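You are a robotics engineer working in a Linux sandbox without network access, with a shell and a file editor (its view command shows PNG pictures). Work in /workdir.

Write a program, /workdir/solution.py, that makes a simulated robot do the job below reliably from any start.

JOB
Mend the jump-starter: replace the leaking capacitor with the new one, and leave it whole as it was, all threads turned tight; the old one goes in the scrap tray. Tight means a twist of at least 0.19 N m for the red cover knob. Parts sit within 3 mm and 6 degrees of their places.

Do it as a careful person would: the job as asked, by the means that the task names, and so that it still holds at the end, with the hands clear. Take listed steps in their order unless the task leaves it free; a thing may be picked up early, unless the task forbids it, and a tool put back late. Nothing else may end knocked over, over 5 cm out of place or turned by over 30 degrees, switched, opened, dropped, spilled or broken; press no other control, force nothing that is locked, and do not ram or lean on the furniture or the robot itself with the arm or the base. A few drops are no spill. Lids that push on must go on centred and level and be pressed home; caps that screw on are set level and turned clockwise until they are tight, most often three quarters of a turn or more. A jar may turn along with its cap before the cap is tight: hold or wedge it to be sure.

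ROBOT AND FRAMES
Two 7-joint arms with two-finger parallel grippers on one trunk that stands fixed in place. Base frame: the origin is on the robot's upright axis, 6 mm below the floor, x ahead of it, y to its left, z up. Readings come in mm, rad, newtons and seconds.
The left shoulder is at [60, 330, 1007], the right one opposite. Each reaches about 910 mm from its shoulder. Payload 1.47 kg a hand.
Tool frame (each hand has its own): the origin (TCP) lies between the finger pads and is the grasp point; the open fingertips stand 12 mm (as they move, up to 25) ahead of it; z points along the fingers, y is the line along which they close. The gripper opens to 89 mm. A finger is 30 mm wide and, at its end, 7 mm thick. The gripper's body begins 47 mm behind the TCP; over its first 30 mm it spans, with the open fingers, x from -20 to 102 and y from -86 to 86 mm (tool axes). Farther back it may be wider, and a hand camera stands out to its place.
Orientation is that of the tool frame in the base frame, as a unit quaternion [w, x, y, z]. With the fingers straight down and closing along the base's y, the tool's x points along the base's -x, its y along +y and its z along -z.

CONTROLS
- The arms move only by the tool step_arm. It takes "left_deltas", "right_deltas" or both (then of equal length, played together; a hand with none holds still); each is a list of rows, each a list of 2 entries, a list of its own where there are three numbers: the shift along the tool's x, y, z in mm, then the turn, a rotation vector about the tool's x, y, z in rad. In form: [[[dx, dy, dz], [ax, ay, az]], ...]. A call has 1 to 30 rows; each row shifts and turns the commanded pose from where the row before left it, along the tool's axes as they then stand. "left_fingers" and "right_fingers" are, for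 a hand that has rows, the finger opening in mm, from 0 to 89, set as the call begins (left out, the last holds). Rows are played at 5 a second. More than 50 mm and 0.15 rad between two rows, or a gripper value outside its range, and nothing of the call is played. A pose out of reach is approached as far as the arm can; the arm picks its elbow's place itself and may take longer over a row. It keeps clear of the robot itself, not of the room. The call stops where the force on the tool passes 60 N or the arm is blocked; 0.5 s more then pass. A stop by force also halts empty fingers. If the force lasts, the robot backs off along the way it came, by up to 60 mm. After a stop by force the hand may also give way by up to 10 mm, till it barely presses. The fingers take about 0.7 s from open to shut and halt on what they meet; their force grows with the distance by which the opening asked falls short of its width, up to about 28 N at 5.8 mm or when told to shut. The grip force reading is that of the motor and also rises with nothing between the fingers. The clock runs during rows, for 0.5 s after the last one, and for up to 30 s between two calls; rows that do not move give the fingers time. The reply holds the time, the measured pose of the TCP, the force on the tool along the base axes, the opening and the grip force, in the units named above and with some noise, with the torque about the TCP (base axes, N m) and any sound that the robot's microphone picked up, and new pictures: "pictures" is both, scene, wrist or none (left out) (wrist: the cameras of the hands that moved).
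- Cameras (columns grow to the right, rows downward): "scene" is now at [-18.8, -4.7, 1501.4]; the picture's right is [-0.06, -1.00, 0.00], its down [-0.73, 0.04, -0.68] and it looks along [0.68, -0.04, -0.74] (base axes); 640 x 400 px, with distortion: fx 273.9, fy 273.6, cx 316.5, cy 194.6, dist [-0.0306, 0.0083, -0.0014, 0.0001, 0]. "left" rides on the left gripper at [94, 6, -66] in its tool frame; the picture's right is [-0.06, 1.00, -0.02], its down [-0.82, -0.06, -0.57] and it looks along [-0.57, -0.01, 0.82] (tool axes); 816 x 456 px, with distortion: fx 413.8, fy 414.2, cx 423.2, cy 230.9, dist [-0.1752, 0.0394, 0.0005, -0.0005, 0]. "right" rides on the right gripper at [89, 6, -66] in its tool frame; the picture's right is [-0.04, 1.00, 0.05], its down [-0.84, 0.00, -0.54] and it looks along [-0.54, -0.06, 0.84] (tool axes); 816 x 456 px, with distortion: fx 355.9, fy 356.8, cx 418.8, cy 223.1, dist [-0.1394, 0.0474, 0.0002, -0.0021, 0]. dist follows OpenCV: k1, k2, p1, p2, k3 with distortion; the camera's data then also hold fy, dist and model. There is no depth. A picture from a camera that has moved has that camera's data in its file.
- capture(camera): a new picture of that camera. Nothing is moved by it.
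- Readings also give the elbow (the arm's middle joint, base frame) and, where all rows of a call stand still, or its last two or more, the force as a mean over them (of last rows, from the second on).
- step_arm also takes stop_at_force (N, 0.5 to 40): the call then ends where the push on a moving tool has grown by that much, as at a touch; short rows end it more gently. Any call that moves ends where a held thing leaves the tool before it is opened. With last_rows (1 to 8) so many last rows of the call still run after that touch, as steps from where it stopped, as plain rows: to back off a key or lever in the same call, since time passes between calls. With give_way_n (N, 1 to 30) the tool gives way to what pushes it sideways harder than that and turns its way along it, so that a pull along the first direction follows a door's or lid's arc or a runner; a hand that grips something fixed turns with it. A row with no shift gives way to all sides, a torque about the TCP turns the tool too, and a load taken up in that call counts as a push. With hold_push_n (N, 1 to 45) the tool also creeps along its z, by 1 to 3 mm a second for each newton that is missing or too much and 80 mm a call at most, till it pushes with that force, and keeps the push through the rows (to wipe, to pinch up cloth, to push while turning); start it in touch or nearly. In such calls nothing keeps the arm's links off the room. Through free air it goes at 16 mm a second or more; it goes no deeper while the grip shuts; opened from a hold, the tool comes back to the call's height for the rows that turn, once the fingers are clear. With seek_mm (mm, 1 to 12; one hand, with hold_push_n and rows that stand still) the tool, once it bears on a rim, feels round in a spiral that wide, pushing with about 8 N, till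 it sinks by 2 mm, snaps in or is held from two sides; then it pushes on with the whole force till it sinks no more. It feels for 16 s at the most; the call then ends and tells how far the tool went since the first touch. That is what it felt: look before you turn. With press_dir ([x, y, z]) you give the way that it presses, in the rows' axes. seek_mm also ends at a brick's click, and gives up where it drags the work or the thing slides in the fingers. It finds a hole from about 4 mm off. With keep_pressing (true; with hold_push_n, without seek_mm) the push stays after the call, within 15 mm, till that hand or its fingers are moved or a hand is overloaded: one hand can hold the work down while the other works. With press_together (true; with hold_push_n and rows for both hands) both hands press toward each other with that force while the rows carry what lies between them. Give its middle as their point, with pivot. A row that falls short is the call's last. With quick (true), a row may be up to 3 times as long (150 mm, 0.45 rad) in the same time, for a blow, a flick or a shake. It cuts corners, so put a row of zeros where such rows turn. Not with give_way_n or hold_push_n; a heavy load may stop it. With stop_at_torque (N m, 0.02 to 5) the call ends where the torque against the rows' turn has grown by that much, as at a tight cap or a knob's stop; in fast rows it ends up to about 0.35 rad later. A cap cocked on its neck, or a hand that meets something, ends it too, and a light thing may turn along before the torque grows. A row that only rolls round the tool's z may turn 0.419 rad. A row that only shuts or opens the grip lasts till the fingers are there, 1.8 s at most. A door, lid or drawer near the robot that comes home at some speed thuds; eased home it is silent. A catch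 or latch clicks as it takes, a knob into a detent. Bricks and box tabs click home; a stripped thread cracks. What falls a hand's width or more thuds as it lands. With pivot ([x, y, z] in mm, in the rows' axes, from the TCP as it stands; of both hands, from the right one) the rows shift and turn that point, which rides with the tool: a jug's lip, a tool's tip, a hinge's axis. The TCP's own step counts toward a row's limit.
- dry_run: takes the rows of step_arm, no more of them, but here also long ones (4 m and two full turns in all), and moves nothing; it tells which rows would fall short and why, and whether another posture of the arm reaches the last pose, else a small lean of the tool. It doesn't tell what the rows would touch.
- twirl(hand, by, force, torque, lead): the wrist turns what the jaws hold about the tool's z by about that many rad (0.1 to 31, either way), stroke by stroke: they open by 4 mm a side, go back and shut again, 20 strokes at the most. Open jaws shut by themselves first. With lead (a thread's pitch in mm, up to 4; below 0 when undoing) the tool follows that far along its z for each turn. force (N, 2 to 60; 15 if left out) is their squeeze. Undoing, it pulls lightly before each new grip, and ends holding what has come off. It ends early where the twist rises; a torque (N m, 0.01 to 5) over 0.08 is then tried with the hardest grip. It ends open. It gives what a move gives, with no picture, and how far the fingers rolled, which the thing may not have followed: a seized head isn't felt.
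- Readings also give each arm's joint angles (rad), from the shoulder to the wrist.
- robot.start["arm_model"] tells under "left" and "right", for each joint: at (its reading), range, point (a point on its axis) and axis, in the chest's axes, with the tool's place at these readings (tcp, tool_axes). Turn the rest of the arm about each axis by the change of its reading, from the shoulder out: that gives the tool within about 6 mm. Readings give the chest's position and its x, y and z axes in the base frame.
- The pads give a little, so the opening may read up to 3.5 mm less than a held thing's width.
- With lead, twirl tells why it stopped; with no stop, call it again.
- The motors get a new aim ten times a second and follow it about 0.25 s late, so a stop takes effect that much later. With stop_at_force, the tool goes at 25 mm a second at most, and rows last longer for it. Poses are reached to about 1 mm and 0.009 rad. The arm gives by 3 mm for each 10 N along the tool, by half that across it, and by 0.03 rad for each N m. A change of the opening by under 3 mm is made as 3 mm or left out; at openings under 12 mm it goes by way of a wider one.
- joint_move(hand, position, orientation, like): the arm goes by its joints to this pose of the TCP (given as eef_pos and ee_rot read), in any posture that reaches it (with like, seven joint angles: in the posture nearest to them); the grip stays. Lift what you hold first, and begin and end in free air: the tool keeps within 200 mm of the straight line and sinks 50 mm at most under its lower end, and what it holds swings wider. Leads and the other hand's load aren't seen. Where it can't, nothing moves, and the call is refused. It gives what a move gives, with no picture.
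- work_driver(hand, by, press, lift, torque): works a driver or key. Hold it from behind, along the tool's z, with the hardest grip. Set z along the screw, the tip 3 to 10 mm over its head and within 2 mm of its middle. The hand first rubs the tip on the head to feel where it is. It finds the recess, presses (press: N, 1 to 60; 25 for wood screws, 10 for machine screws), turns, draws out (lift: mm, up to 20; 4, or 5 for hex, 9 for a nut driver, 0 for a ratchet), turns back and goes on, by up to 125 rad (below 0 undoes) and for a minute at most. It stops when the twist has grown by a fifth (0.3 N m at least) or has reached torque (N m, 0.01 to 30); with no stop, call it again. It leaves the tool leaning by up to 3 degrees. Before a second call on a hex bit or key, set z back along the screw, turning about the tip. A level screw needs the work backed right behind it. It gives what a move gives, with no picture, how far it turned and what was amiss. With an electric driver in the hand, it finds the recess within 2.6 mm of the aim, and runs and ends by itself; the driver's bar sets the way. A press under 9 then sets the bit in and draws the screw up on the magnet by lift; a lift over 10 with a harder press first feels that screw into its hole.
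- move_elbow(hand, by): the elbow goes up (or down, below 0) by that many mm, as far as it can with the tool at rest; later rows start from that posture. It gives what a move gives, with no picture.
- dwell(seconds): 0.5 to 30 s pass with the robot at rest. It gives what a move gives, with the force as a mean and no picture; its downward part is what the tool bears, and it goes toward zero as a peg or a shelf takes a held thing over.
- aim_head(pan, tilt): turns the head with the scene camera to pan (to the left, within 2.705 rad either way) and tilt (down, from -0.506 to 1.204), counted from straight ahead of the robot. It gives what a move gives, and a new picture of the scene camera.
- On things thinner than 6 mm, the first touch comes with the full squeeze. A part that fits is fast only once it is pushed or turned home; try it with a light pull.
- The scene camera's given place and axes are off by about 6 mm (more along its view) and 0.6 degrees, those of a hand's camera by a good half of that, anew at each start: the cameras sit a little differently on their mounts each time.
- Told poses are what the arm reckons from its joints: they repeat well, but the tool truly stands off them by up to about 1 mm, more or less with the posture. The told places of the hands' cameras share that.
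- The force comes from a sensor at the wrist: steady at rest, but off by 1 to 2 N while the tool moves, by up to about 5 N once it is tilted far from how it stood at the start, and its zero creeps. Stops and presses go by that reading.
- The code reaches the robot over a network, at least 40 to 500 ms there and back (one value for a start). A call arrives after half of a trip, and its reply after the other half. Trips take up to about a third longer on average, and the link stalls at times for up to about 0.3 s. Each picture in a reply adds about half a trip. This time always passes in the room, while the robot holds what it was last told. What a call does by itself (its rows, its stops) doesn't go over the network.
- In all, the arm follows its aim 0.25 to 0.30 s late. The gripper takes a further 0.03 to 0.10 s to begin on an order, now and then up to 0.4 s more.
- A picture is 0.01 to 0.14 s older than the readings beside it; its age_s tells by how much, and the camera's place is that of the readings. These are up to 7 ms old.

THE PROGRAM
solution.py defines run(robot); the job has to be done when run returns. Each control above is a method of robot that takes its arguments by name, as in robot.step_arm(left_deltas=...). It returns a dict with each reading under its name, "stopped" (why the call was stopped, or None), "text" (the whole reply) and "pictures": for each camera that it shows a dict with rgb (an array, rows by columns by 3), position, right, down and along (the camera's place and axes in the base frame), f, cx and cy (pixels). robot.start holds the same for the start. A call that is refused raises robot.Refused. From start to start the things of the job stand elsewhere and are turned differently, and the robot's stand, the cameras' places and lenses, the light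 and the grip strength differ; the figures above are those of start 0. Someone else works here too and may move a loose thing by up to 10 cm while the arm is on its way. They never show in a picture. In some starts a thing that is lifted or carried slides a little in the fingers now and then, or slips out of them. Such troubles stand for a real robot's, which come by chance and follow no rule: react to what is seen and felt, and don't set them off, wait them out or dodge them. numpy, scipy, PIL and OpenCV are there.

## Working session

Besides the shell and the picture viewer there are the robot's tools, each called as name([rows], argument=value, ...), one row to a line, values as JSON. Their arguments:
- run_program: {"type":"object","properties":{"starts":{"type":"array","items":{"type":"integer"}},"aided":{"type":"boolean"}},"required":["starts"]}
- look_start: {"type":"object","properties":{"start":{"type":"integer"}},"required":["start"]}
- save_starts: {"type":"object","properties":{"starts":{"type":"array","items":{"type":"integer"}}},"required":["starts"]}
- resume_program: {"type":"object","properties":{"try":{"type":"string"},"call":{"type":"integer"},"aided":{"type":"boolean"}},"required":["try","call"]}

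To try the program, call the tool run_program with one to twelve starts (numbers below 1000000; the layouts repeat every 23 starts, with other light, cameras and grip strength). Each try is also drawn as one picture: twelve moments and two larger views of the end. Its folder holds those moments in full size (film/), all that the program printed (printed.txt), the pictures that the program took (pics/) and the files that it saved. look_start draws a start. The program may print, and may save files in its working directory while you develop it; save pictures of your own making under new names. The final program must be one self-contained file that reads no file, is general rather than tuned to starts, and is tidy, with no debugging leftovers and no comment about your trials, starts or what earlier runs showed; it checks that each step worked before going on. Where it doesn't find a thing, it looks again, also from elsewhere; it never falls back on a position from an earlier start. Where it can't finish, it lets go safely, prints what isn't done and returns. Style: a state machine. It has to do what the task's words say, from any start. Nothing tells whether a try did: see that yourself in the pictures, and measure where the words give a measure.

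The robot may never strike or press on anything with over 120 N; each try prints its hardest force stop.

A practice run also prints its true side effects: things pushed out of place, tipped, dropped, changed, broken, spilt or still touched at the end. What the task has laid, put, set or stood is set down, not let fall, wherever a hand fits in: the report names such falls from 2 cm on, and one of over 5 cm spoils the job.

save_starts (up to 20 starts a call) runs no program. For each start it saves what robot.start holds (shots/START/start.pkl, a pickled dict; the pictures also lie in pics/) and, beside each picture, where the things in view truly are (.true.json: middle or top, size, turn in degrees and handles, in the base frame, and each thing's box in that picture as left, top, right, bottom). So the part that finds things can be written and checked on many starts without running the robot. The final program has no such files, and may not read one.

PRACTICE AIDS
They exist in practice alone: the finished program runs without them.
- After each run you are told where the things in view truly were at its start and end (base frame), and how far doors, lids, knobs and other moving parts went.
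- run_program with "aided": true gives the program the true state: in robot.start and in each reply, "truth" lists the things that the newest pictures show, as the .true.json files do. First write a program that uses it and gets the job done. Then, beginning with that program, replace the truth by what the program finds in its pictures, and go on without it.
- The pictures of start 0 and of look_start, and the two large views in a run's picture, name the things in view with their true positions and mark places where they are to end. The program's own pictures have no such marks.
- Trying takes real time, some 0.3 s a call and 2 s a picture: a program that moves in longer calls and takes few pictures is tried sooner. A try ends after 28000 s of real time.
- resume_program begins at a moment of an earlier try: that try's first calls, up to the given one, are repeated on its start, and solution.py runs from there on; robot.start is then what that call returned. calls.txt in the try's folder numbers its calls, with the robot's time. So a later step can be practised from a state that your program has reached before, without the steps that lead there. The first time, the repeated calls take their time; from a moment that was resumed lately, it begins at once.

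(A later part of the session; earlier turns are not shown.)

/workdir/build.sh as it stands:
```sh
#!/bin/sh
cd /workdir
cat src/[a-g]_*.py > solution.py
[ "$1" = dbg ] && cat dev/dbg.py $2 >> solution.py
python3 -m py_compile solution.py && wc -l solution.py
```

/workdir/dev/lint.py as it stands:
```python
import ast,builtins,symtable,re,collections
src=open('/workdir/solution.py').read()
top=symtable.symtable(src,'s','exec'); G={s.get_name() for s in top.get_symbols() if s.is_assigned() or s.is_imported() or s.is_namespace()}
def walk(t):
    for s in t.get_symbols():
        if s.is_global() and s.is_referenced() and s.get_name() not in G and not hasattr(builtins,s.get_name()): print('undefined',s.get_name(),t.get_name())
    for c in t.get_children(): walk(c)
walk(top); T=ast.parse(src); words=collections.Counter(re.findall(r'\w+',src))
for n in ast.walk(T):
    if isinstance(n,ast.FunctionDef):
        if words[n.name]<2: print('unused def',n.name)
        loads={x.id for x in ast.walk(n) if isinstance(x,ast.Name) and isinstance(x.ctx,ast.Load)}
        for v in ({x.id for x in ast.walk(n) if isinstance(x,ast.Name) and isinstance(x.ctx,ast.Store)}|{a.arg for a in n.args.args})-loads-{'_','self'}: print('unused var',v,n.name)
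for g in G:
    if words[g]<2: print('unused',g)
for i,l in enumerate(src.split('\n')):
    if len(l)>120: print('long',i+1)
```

```bash
cd /workdir && cat src/g_job.py
```

```text
# ---------------------------------------------------------------- the job

TURN = 2 * np.pi
LEAD = 1.0 / TURN       # rise of a knob for each rad that it is undone
THREAD_LENGTH = 5.7
SNUG_TWIST = 0.10       # N m, as are the next two
TIGHT_TWIST = 0.19
AIMED_TWIST = 0.38
VANTAGES = ((595.0, 1060.0, 28 * DEG), (700.0, 965.0, 35 * DEG), (620.0, 965.0, 10 * DEG))    # x, z and lean
TRIES = 4


class Job:
    """The state machine. Each state is a method that does one step, checks it and returns the next state."""

    def __init__(self, robot):
        self.hands = Hands(Link(robot))
        self.work = None
        self.loosened = False
        self.scrapped = False
        self.tight = False
        self.setbacks = Counter()

    def run(self):
        state = self.survey
        while state:
            try:
                state = state()
            except Trouble as trouble:
                print(f"{state.__name__}: {trouble}")
                self.setbacks[state] += 1
                if self.setbacks[state] > TRIES:
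                    state = self.give_up
                else:
                    state = self.recover if self.work else self.survey

    def next_step(self):
        """The first step that is still to be done."""
        work = self.work
        knobs_on = [knob for knob in work.knobs if knob in work.fitted]
        if work.strays:
            return self.put_right
        if work.new not in work.fitted:
            if knobs_on:
                return self.remove_knob if self.loosened else self.loosen
            if work.cover in work.fitted:
                return self.remove_cover
            if work.seat is None:
                return self.find_leak
            return self.fit_capacitor if self.scrapped else self.scrap_capacitor
        if work.cover not in work.fitted:
            return self.fit_cover
        if any(knob.rise for knob in knobs_on):
            return self.screw_down
        if knobs_on != work.knobs:
            return self.fit_knob
        if not self.tight:
            return self.tighten
        return self.inspect if self.scrapped else self.scrap_capacitor

    # States

    def survey(self):
        """Finds the things, and learns from views all round how the cameras sit on the hands."""
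        hands = self.hands
        for arm in hands.arms:
            arm.unfold()
        views = self.overview(self.survey)
        device = find_device(views)
        if not device:
            raise Trouble("the jump-starter is not to be seen")
        balance_colours(views, device)
        hands.work = Workplace(device, views)
        top = device.place([0, 0, COVER_Z])
        for arm in hands.arms:
            bearing = arm.bearing(top)
            views.append(hands.look_at(arm, top, bearing, 35 * DEG))
            over = arm.drawn_in(Pose(top + 85 * UP, bearing))
            for roll in (-120, 0, 120):
                hands.travel(arm, over.turned(roll * DEG * arm.sign), settle=1)
                views.append(hands.look(arm))
        self.work = hands.work = Workplace(fit_device(device, views), views)
        if self.work.take_stock(views):
            raise Trouble("the scrap tray or the new capacitor is not to be seen")
        return self.next_step()

    def loosen(self):
        for arm, knob in self.braced_knobs(1):
            if all(self.wrench(arm, knob, 1) > TIGHT_TWIST for _ in range(TRIES)):
                raise Trouble(f"the {knob.name} does not come loose")
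        self.loosened = True
        return self.next_step()

    def remove_knob(self):
        work, hands = self.work, self.hands
        knob = next(knob for knob in work.knobs if knob in work.fitted)
        arm, grasp, sweep = self.plan_turning(knob, lambda arm, pose: hands.plan_parking(arm, knob, pose))
        grasp = self.straddle_knob(arm, knob, grasp)
        below = grasp.point[2] - work.home(knob).origin[2]
        for _ in range(round(10 * TURN / sweep)):
            idle = arm.force[2]
            end = grasp.turned(sweep).raised(LEAD * sweep)
            self.stroke(arm, knob, end)
            knob.rise = min(knob.rise + LEAD * sweep, THREAD_LENGTH)
            if knob.rise > 0.75 * THREAD_LENGTH and not self.thread_holds(arm, idle):
                work.fitted.remove(knob)
                knob.rise = 0.0
                arm.hold = Hold(arm, knob, 0.0, below, KNOB.width * work.scale, grasp.lean)
                hands.park()
                return self.next_step()
            grasp = grasp.at_height(work.home(knob).origin[2] + below)
            self.swing_back(arm, end, grasp)
        raise Trouble(f"the {knob.name} does not come off")

    def remove_cover(self):
        self.take_out(self.work.cover)
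        self.hands.park()
        return self.next_step()

    def find_leak(self):
        work = self.work
        arm = self.hands.nearest_arm(work.case.origin)
        for heading in (work.case.yaw, work.case.yaw + np.pi, 0.0):
            view = self.view_case(arm, heading)
            stains = [self.stain(view, x) for x in SEAT_X]
            clean, worst = sorted(stains)[-2:]
            if worst > clean + 0.5:
                work.seat = stains.index(worst)
                return self.next_step()
        raise Trouble("no capacitor is seen to leak")

    def scrap_capacitor(self):
        work, hands = self.work, self.hands
        if work.old in work.fitted:
            self.take_out(work.old, self.scrap_place())
        else:
            hands.fetch(work.old, self.scrap_place())
        arm, put = hands.hold.arm, hands.plan_putting(self.scrap_place())
        hands.sight_part(work.tray, hands.look_at(arm, work.tray.place.origin, put.heading, put.lean))
        hands.set_down(self.scrap_place(), put)
        hands.sight_part(work.tray, hands.look_at(arm, work.tray.place.origin, put.heading, put.lean, fingers=89))
        if not work.scrapped:
            raise Trouble("the leaking capacitor is not in the scrap tray")
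        self.scrapped = True
        return self.next_step()

    def fit_capacitor(self):
        self.put_in(self.work.new)
        return self.next_step()

    def fit_cover(self):
        self.put_in(self.work.cover)
        return self.next_step()

    def fit_knob(self):
        work, hands = self.work, self.hands
        knob = next(knob for knob in work.knobs if knob not in work.fitted)

        def pick(arm, pose):
            return hands.grasp(arm, KNOB, knob.place, pose.lean, work.obstacles(knob))

        arm, grasp, sweep = hands.within_reach(knob, lambda: self.plan_turning(knob, pick))
        hands.pick_up(knob, arm, pick(arm, grasp))
        hands.sight_case(hands.look_at(arm, work.home(knob).origin, self.outboard(knob), height=50))
        self.start_thread(arm, knob, hands.hold.pose_for(work.home(knob), grasp.turned(sweep)), sweep)
        knob.rise = THREAD_LENGTH - LEAD * sweep
        work.fitted.add(knob)
        hands.let_go()
        return self.next_step()

    def screw_down(self):
        work = self.work
        knob = next(knob for knob in work.knobs if knob in work.fitted and knob.rise)
        arm, grasp, sweep = self.plan_turning(knob, lambda arm, pose: True)
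        grasp = self.straddle_knob(arm, knob, grasp.turned(sweep))
        below = grasp.point[2] - work.home(knob).origin[2]
        for _ in range(round(9 * TURN / sweep)):
            end = grasp.turned(-sweep).raised(-LEAD * sweep)
            if (self.stroke(arm, knob, end, swing=0.41 if knob.rise > 1.5 else 0.2, stop_at_torque=SNUG_TWIST)
                    and arm.move(arm.pose.turned(-15 * DEG), swing=0.05, stop_at_torque=SNUG_TWIST)):
                knob.rise = 0.0
                arm.set_fingers(self.hands.opening(KNOB))
                return self.next_step()
            knob.rise = max(knob.rise - LEAD * sweep, 0.1)
            grasp = grasp.at_height(work.home(knob).origin[2] + below)
            self.swing_back(arm, grasp)
        raise Trouble(f"the {knob.name} does not come down")

    def tighten(self):
        """Turns the knobs to twice the twist that is asked for, or as far toward it as the fingers hold."""
        for arm, knob in self.braced_knobs(-1):
            twists = [0.0]
            while twists[-1] < AIMED_TWIST and min(twists[-2:]) < 1.2 * TIGHT_TWIST and len(twists) <= TRIES:
                twists.append(self.wrench(arm, knob, -1))
            if max(twists) < 1.2 * TIGHT_TWIST:
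                knob.rise = 0.1
                raise Trouble(f"the {knob.name} is not tight")
            print(f"The {knob.name} is turned to {max(twists):.2f} N m.")
        self.tight = True
        return self.next_step()

    def inspect(self):
        """Takes the hands away and looks whether everything is as it should be."""
        work = self.work
        self.hands.come_free()
        views = self.overview(self.inspect)
        if not work.sight_case(views) or min(support(work.device, views, s.name) for s in work.device.solids) < 0.5:
            raise Trouble("the jump-starter does not look whole")
        if not work.take_stock(views) and not work.scrapped:
            self.scrapped = False
            raise Trouble("the leaking capacitor is not in the scrap tray")
        return self.finish

    def finish(self):
        self.hands.come_free()
        print("The capacitor is replaced, the jump-starter is closed and the old one is in the scrap tray.")

    def recover(self):
        """Frees the hands and looks how everything stands."""
        work, hands = self.work, self.hands
        hands.come_free()
        capacitor = work.new if self.scrapped else work.old
        lost = {part for part in (work.cover, capacitor) if part.astray and not part.thing}
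        work.fitted |= lost    # they may have fallen into their places
        views, missed = [], None
        for vantage in VANTAGES:
            views += hands.overview(*vantage)
            if work.sight_case(views, 21) or work.sight_case(views, 120, 30 * DEG):
                work.fitted -= {part for part in lost if work.off_home(part, views) > 15}
                missed = work.take_stock(views)
                if not missed:
                    break
        if missed is None or not work.tray.thing:
            raise Trouble("the jump-starter or the scrap tray is not to be seen")
        for part in missed:
            part.astray = True
        self.scrapped = self.scrapped or work.scrapped
        return self.next_step()

    def put_right(self):
        """Sees to it that a fallen part either sits in its place or stands upright on the bench."""
        work, hands = self.work, self.hands
        part = work.strays[0]
        if part in work.fitted:
            if self.off_home(part) > 3:
                self.take_out(part)
                hands.park()
        elif not part.thing:
            raise Trouble(f"the {part.name} is not to be seen")
        elif part.upright.is_round:
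            self.stand_up(part)
        part.astray = False
        return self.next_step()

    def give_up(self):
        try:
            if self.hands.hold and self.setbacks[self.recover]:
                self.hands.lower_and_let_go()
            self.hands.come_free()
        except Trouble as trouble:
            print(f"give_up: {trouble}")
        work = self.work
        steps = {"the old capacitor is not in the scrap tray": self.scrapped,
                 "the new capacitor is not fitted": work and work.new in work.fitted,
                 "the jump-starter is not closed": not work or work.fitted >= {work.cover, *work.knobs},
                 "the knobs are not tightened": self.tight,
                 "the last check is not passed": False}
        print("Not done: " + "; ".join(step for step, done in steps.items() if not done) + ".")

    # Looking at the jump-starter

    def overview(self, state):
        """Pictures of the bench, from another vantage each time that the state has failed."""
        return self.hands.overview(*VANTAGES[self.setbacks[state] % len(VANTAGES)])

    def outboard(self, knob):
        return self.work.case.yaw + np.pi * self.work.knobs.index(knob)

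    def view_case(self, arm, heading, target=None):
        target = self.work.case.place([0, 0, COVER_Z]) if target is None else target
        view = self.hands.look_at(arm, target, heading, fingers=89)
        self.hands.sight_case(view)
        return view

    def off_home(self, part, arm=None):
        arm = arm or self.hands.nearest_arm(self.work.case.origin)
        return self.work.off_home(part, [self.view_case(arm, arm.pose.heading)])

    def stain(self, view, x):
        """How much a seat's capacitor looks crusted brown on top rather than grey in a teal rim."""
        capacitor = self.work.in_case(CAPACITOR, x, SEAT_Z)
        brown = view.read(view.share["red"], view.project(capacitor.place(drum(9, 58, 59))))
        rim = contrast(showing_only(capacitor, "top"), [view], level_grid(1, 1, 1.0), 1.5).max()
        return np.nan_to_num(brown).mean() - rim

    # Carrying

    def scrap_place(self):
        tray = self.work.tray.place
        return Thing(self.work.old.kind.solids, tray.origin + 4 * UP, tray.yaw, self.work.scale)

    def take_out(self, part, target=None):
        """Lifts a fitted part clear of the jump-starter."""
        work, hands = self.work, self.hands
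        planned = work.home(part)
        arm, grasp = hands.plan_carry(part, planned, target)
        self.view_case(arm, grasp.heading)
        grasp = following(grasp, planned, work.home(part))
        hands.travel(arm, grasp, fingers=hands.opening(part.kind), settle=1)
        hands.straddle(arm, grasp)
        hands.take_hold(arm, part, work.home(part))
        arm.ease(grasp.raised(part.kind.depth * work.scale + 3), force=12)
        work.fitted.remove(part)

    def put_in(self, part):
        """Takes a loose part to its place in the jump-starter and lowers it home."""
        work, hands = self.work, self.hands
        hands.fetch(part, work.home(part))
        arm, put = hands.hold.arm, hands.plan_putting(work.home(part))
        hands.travel(arm, put, settle=1)
        if part.kind.is_round:
            hands.sight_case(hands.look(arm))
        put = hands.hold.pose_for(work.home(part), put)
        arm.ease(put.raised(part.kind.depth * work.scale + 8), settle=1)
        arm.reach(arm.pose)
        for _ in range(3):
            if arm.pose.point[2] > put.point[2] + 8:
                arm.feel(arm.pose.at_height(put.point[2] + 6), 6, step=3)
            height = arm.touch_down(put.point[2], 8, beyond=10)
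            if height < 9:
                break
            arm.seek(8, 3)
        if not -8 < height < 9:
            raise Trouble(f"the {part.name} does not go home")
        work.fitted.add(part)
        hands.let_go()
        part.astray = True    # till it is seen in its place
        if self.off_home(part, arm) > 3:
            raise Trouble(f"the {part.name} does not sit in its place")
        part.astray = False

    def stand_up(self, part):
        """Stands a fallen round part upright on the bench."""
        work, hands = self.work, self.hands
        for _ in range(8):
            hands.sight_fallen(part)
            if part.kind is part.upright:
                if work.cover in work.fitted and not self.scrapped:    # it may stand in the cover's way
                    hands.set_aside(part)
                return
            hands.turn_over(part)
        raise Trouble(f"the {part.name} does not come to stand")

    # Turning

    def plan_turning(self, knob, suits):
        """The arm, its pose at the clockwise end of a stroke on the knob, and the stroke's sweep."""
        work, hands = self.work, self.hands
        tips = work.home(knob).place([0, 0, KNOB.tips])
        outline, obstacles = hand_outline(hands.opening(KNOB)), work.obstacles(knob)
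        for arm, lean in hands.ways(tips):
            sweep = (120 if lean else 240) * DEG
            for middle in (0, 30 * arm.sign, -30 * arm.sign):
                poses = [Pose.with_tips_at(tips, arm.bearing(tips) + middle * DEG + turn, lean)
                         for turn in np.linspace(-sweep / 2, sweep / 2, 9)]
                if all(arm.reaches(pose.at_height(hands.carry_z(pose) + 3)) and clearance(pose, outline, obstacles) > 2
                       for pose in poses):
                    if suits(arm, poses[0]):
                        return arm, poses[0], sweep
                    break
        raise Trouble(f"no hand gets at the {knob.name}")

    def straddle_knob(self, arm, knob, grasp, looked=False):
        """Sets the open fingers round a fitted knob as it is seen from close by. Returns their pose."""
        work, hands = self.work, self.hands
        if not looked:
            self.view_case(arm, self.outboard(knob), work.home(knob).origin)
        hands.fly(arm, replace(grasp, point=work.home(knob).origin), fingers=hands.opening(KNOB), settle=1)
        likeness, seen = match(work.home(knob), [hands.look(arm)], 6)
        if likeness < 0.5:
            raise Trouble(f"the {knob.name} is not on its stud")
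        grasp = replace(grasp, point=at_height(seen.origin, grasp.point[2]))
        hands.straddle(arm, grasp)
        return grasp

    def stroke(self, arm, knob, end, **options):
        """Grips the knob and turns it. Tells whether the turn was stopped."""
        stop = arm.move(end, fingers=0, wait=2, **options)
        if not self.hands.grips(arm, knob):
            raise Trouble(f"the fingers missed the {knob.name}")
        return bool(stop)

    def swing_back(self, arm, *poses):
        arm.move(*poses, fingers=self.hands.opening(KNOB), wait=2)

    @staticmethod
    def thread_holds(arm, idle, lift=12):
        """Pulls the gripped knob up bit by bit. Tells whether its thread holds it back."""
        for _ in range(0, lift, 2):
            arm.move(arm.pose.raised(2), settle=3)
            if arm.reading("mean force")[2] - idle < -2:
                return True
        return False

    def start_thread(self, arm, knob, home, sweep):
        """Sets the held knob on its stud and turns it till the thread takes."""
        tip = (STUD_Z - COVER_Z) * self.work.scale
        self.hands.travel(arm, home)
        arm.ease(home.raised(tip + 5), settle=3)
        arm.reach(arm.pose)
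        idle = arm.force[2]
        for attempt in range(3):
            if arm.touch_down(home.point[2] + THREAD_LENGTH, 4) > 2 and attempt:
                arm.seek(6, 2)
            start = replace(home, point=arm.pose.point)
            arm.move(start, start.turned(-sweep), swing=0.3, hold_push_n=4, press_dir=(-UP @ home.axes).tolist())
            arm.adopt_measured()
            if self.thread_holds(arm, idle, 8):
                return
            arm.reach(home.raised(tip + 3))
        raise Trouble(f"the {knob.name} does not take its thread")

    def plan_wrenching(self, arm, knob, way):
        """A grasp that leans away from the other knob and leaves room for a short stroke this way round."""
        hands = self.hands
        tips = self.work.home(knob).place([0, 0, KNOB.tips])
        outline, obstacles = hand_outline(hands.opening(KNOB)), self.work.obstacles(knob)
        for lean in -LEANS[3:]:
            for back in (0, 10, -10, 20, -20, 30, 40):
                middle = Pose.with_tips_at(tips, self.outboard(knob) + back * DEG * arm.sign, lean)
                poses = [middle.turned(way * turn * DEG) for turn in (-15, 0, 15)]
                if all(arm.reaches(pose.at_height(hands.carry_z(pose))) and clearance(pose, outline, obstacles) > 2
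                       for pose in poses):
                    return poses[0]
        raise Trouble(f"the {arm.side} hand does not get at the {knob.name}")

    def braced_knobs(self, way):
        """Sets each hand round the knob on its side, and yields them in turn.
        The other hand closes in on its knob meanwhile, to keep the case from turning along."""
        work, hands = self.work, self.hands
        knobs = dict(zip(hands.arms, work.knobs))
        arms = hands.arms_for(work.case.origin)
        self.view_case(arms[0], self.outboard(knobs[arms[0]]))
        for arm in arms:
            self.straddle_knob(arm, knobs[arm], self.plan_wrenching(arm, knobs[arm], way), looked=True)
        for arm, other in zip(arms, reversed(arms)):
            other.set_fingers(hands.opening(KNOB, 4))
            yield arm, knobs[arm]
            other.set_fingers(hands.opening(KNOB))

    def wrench(self, arm, knob, way):
        """Turns the knob in small steps, for a short stroke at most. Returns the greatest twist that it bore."""
        start, idle = arm.pose, arm.twist
        self.hands.shut_on(arm, knob)
        twists, borne = [], 0.0
        while len(twists) < 10 and borne < AIMED_TWIST:
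            arm.move(arm.pose.turned(3 * DEG * way))
            twists.append((idle - arm.twist) * way)
            borne = max(borne, sum(twists[-3:]) / 3)    # single readings scatter
        self.swing_back(arm, start)
        return borne


def run(robot):
    Job(robot).run()
```

```bash
cd /workdir && ./build.sh && python3 dev/lint.py; cat dev/dbg.py; cat dev/sum.py; cat dev/y2.py
```

```text
1767 solution.py


# ---- development hooks
import sys, json, time, inspect, pickle
np.set_printoptions(precision=1, suppress=True, linewidth=200)
_f=lambda v,d=1:'['+' '.join('%.*f'%(d,x) for x in v)+']'
_J=[None]; _T=[[]]; _n=[0]
_call=Link.call
def call(self,control,**k):
    if _L: print('   ',_S())
    r=_call(self,control,**k); _n[0]+=1
    names=[f.function for f in inspect.stack(0)[1:7] if f.function not in('move','fly','feel','run','call','w','<module>','<listcomp>','_run_code','run_path','_run_module_code')]
    if control=='capture':
        _T[0]=[t for t in r.get('truth',[]) if 'centre' in t]
        print('%d PIC'%_n[0],k['camera'],'/'.join(names[1:4])); return r
    side=k.get('hand') or ('left' if 'left_deltas' in k else 'right')
    if _J[0] is None: return r
    a=_J[0].hands.arms[side=='right']; m=a.measured
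    print('%d %s t%.0f'%(_n[0],side[0],r['clock']),'/'.join(names[:3]),_f(m.point),'h%.1f l%.1f'%(m.heading/DEG,m.lean/DEG),'e'+_f(m.point-a.pose.point),'F'+_f(a.force),'tw%.2f'%a.twist,'g',a.gap)
    for ln in r['text'].split('\n'):
        if not ln.startswith(('clock','left_','right_','chest','head','stops so far')) and 'joints allow' not in ln: print('     |',ln.replace('the force on the tool changed by as much as was asked; the commanded pose now lies on the row\'s line, as far along as the tool got','touch')[:200])
    return r
Link.call=call
def _err(th,name):
    c=[t for t in _T[0] if t['name']==name]
    if not c: return ''
    t=min(c,key=lambda t:np.linalg.norm(np.array(t['centre'][:2])-th.origin[:2]))
    return 'err '+_f(th.origin[:2]-t['centre'][:2])+' yaw %.1f z %.1f tilt %d'%(wrap(2*(th.yaw-t['yaw']*DEG))/2/DEG,th.origin[2]-t['foot_top_z'][0],t['tilt'])
_search=search
def search(thing,views,spread,turn=0.0):
    s,t=_search(thing,views,spread,turn)
    _L.append('srch %.2f'%s+_f((t.origin-thing.origin)[:2],0)); return s,t
_L=[]
def _S():
    t=' '.join(_L); _L.clear(); return t
_support=support
def support(thing,views,name=None):
    s=_support(thing,views,name); _L.append('sup %.2f'%s); return s
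def _after(cls,name,f):
    g=getattr(cls,name)
    def w(self,*a,**k):
        r=g(self,*a,**k); f(self,r,*a); return r
    w.__name__=name; setattr(cls,name,w)
_after(Workplace,'sight_case',lambda s,r,*a:print('   CASE',r,_f(s.case.origin),'%.2f'%(s.case.yaw/DEG),'s%.3f'%s.scale,_err(s.case.moved(turn_z(s.case.yaw)@[0,1.2,0]),'jump-starter case'),_S()))
_N={'left knob':'red cover knob','right knob':'red cover knob','cover':'black cover','new capacitor':'capacitor'}
_after(Workplace,'sight_part',lambda s,r,p,*a:print('   PART',r,p.name,_f(p.thing.origin),_err(p.thing,_N.get(p.name,p.name)),_S()))
_after(Workplace,'find_loose',lambda s,r,p,*a:print('   FIND',p.name,_K(p),p.thing and (_f(p.thing.origin),_err(p.thing,_N.get(p.name,p.name))),_S()))
_K=lambda p:'up' if p.kind is p.upright else 'side' if p.kind is p.on_side else 'head'
_after(Workplace,'sight_fallen',lambda s,r,p,*a:print('   FALLEN',p.name,_K(p),_f(p.thing.origin),'%.0f'%(p.thing.yaw/DEG),_err(p.thing,_N.get(p.name,p.name)),_S()))
_after(Job,'off_home',lambda s,r,p,*a:print('   OFF',p.name,'%.1f'%r,_S()))
_after(Hands,'take_hold',lambda s,r,*a:print('   HOLD %.1f %.1f'%(s.hold.ahead,s.hold.below)))
_after(Job,'stain',lambda s,r,v,x:print('   STAIN %.2f'%r,_f((refine(showing_only(s.work.in_case(CAPACITOR,x,SEAT_Z),'top'),[v]).origin-s.work.case.origin)@turn_z(s.work.case.yaw)/s.work.scale)))
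_after(Job,'next_step',lambda s,r:print('== STATE',r.__name__))
_M=[]
_look=Hands.look
def look(self,arm):
    v=_look(self,arm); w=self.work
    h=self.hold
    _M.append(dict(n=_n[0],side=arm.side,tool=arm.tool,gap=arm.gap,mount=self.cameras[arm].mount.copy(),gain=self.cameras[arm].gain,truth=_T[0],
        why=[f.function for f in inspect.stack(0)[1:5]],
        case=w and (w.case.origin,w.case.yaw,w.scale),fitted=w and [(p.name,p.rise) for p in w.fitted],seat=w and w.seat,
        loose=w and [(p.name,p.thing.origin,p.thing.yaw,p.thing.scale) for p in w.loose],
        hold=h and (h.arm.side,h.part.name,h.ahead,h.below,h.turn)))
    pickle.dump(_M,open('meta.pkl','wb'))
    if arm.hold: print('   HELD',h.part.name,_err(h.thing(w.scale),_N.get(h.part.name,h.part.name)))
    return v
Hands.look=look
_td=Arm.touch_down
def touch_down(self,*a,**k):
    H=_J[0].hands
    if 'truth' in H.link.readings and self.hold: H.look(self)
    return _td(self,*a,**k)
Arm.touch_down=touch_down
_after(Hands,'take_hold',lambda s,r,a,*_:'truth' in s.link.readings and s.look(a))
_after(Job,'wrench',lambda s,r,a,k,w:print('   WRENCH',k.name,w,'%.2f'%r,'truth' in s.hands.link.readings and s.hands.look(a) and [(t['yaw'],t['name'][-4:]) for t in sorted(_T[0],key=lambda t:-t['centre'][1]) if t['name'][-4:] in('knob','case')]))
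def run(robot):
    out=sys.stdout
    sys.stdout=open('log.txt','w',buffering=1)
    _J[0]=Job(robot); _J[0].run()
import sys,re,glob
for d in sys.argv[1:]:
    L=open(d+'/log.txt').read().split('\n') if glob.glob(d+'/log.txt') else []
    L+=open(d+'/printed.txt').read().split('\n')
    out=[];W=[]
    for i,l in enumerate(L):
        if 'WRENCH' in l:
            m=re.match(r'.*WRENCH (.)\w+ knob (-?1) ([\d.]+)',l); y=re.findall(r'\((-?\d+)\.0, .knob',l)
            W.append(m[1]+('+' if m[2]=='1' else '-')+m[3][1:]+('@'+y[0 if m[1]=='l' else -1] if y and m[2]!='1' else ''))
        elif 'is turned to' in l: W.append('='+l.split()[-3][1:])
        elif 'HELD' in l:
            m=re.search(r'err \[(\S+) (\S+)\] yaw (\S+) z (\S+) tilt (\d+)',l)
            if m and (max(abs(float(m[1])),abs(float(m[2])))>2.8 or abs(float(m[4]))>4.5 or int(m[5])>4): out.append('%d '%(i+1)+l.strip())
        elif re.search(r'^[a-z_]+:|^Not done|FALLEN|OFF.* ([2-9]\.\d|\d\d\.\d|inf) |Traceback|Error|PART False|CASE False|FIND [^sn]|slid',l): out.append('%d '%(i+1)+re.sub(r' srch.*','',l.strip())[:130])
    print('##',d[5:],'OK' if any(l.startswith('The capacitor is') for l in L) else 'FAIL',' '.join(W))
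    for o in out[:int(__import__("os").environ.get("N",12))]: print('   ',o)


# ---- practice only: lets carried parts fall
_rng=[None]; _seen={}; _left=[None]; _hold=[None]
_c2=Link.call
def call(self,control,**k):
    J=_J[0]; h=J and J.hands.hold
    if not h or control!='step_arm': return _c2(self,control,**k)
    if _rng[0] is None: _rng[0]=np.random.default_rng(int(abs(J.work.case.origin[1])*1000)%99991)
    if h is not _hold[0]:
        _hold[0]=h; key=(h.part.name,J.scrapped); _left[0]=None
        if key not in _seen:
            _seen[key]=1
            if _rng[0].random()<(.5 if 'knob' in key[0] else .8): _left[0]=int(_rng[0].integers(6,17))+(8 if key==('cover',False) else 4 if 'leak' in key[0] else 0)
    s=h.arm.side; rows=k.get(s+'_deltas')
    if _left[0] is None or not rows or 'hold_push_n' in k: return _c2(self,control,**k)
    n=_left[0]
    if len(rows)<=n: _left[0]-=len(rows); return _c2(self,control,**k)
    _left[0]=None; print('inject: drop',h.part.name)
    if n: _c2(self,control,**{**k,s+'_deltas':rows[:n]})
    r=_c2(self,control,**{s+'_deltas':(rows[n:n+2] if 'stop_at_force' not in k else [])+[STILL]*2,s+'_fingers':85.})
    r=dict(r); r['stopped']='the held thing left the tool'; r['text']+=r['stopped']; return r
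Link.call=call
def tighten(J): print('The capacitor is in')
Job.tighten=tighten
```

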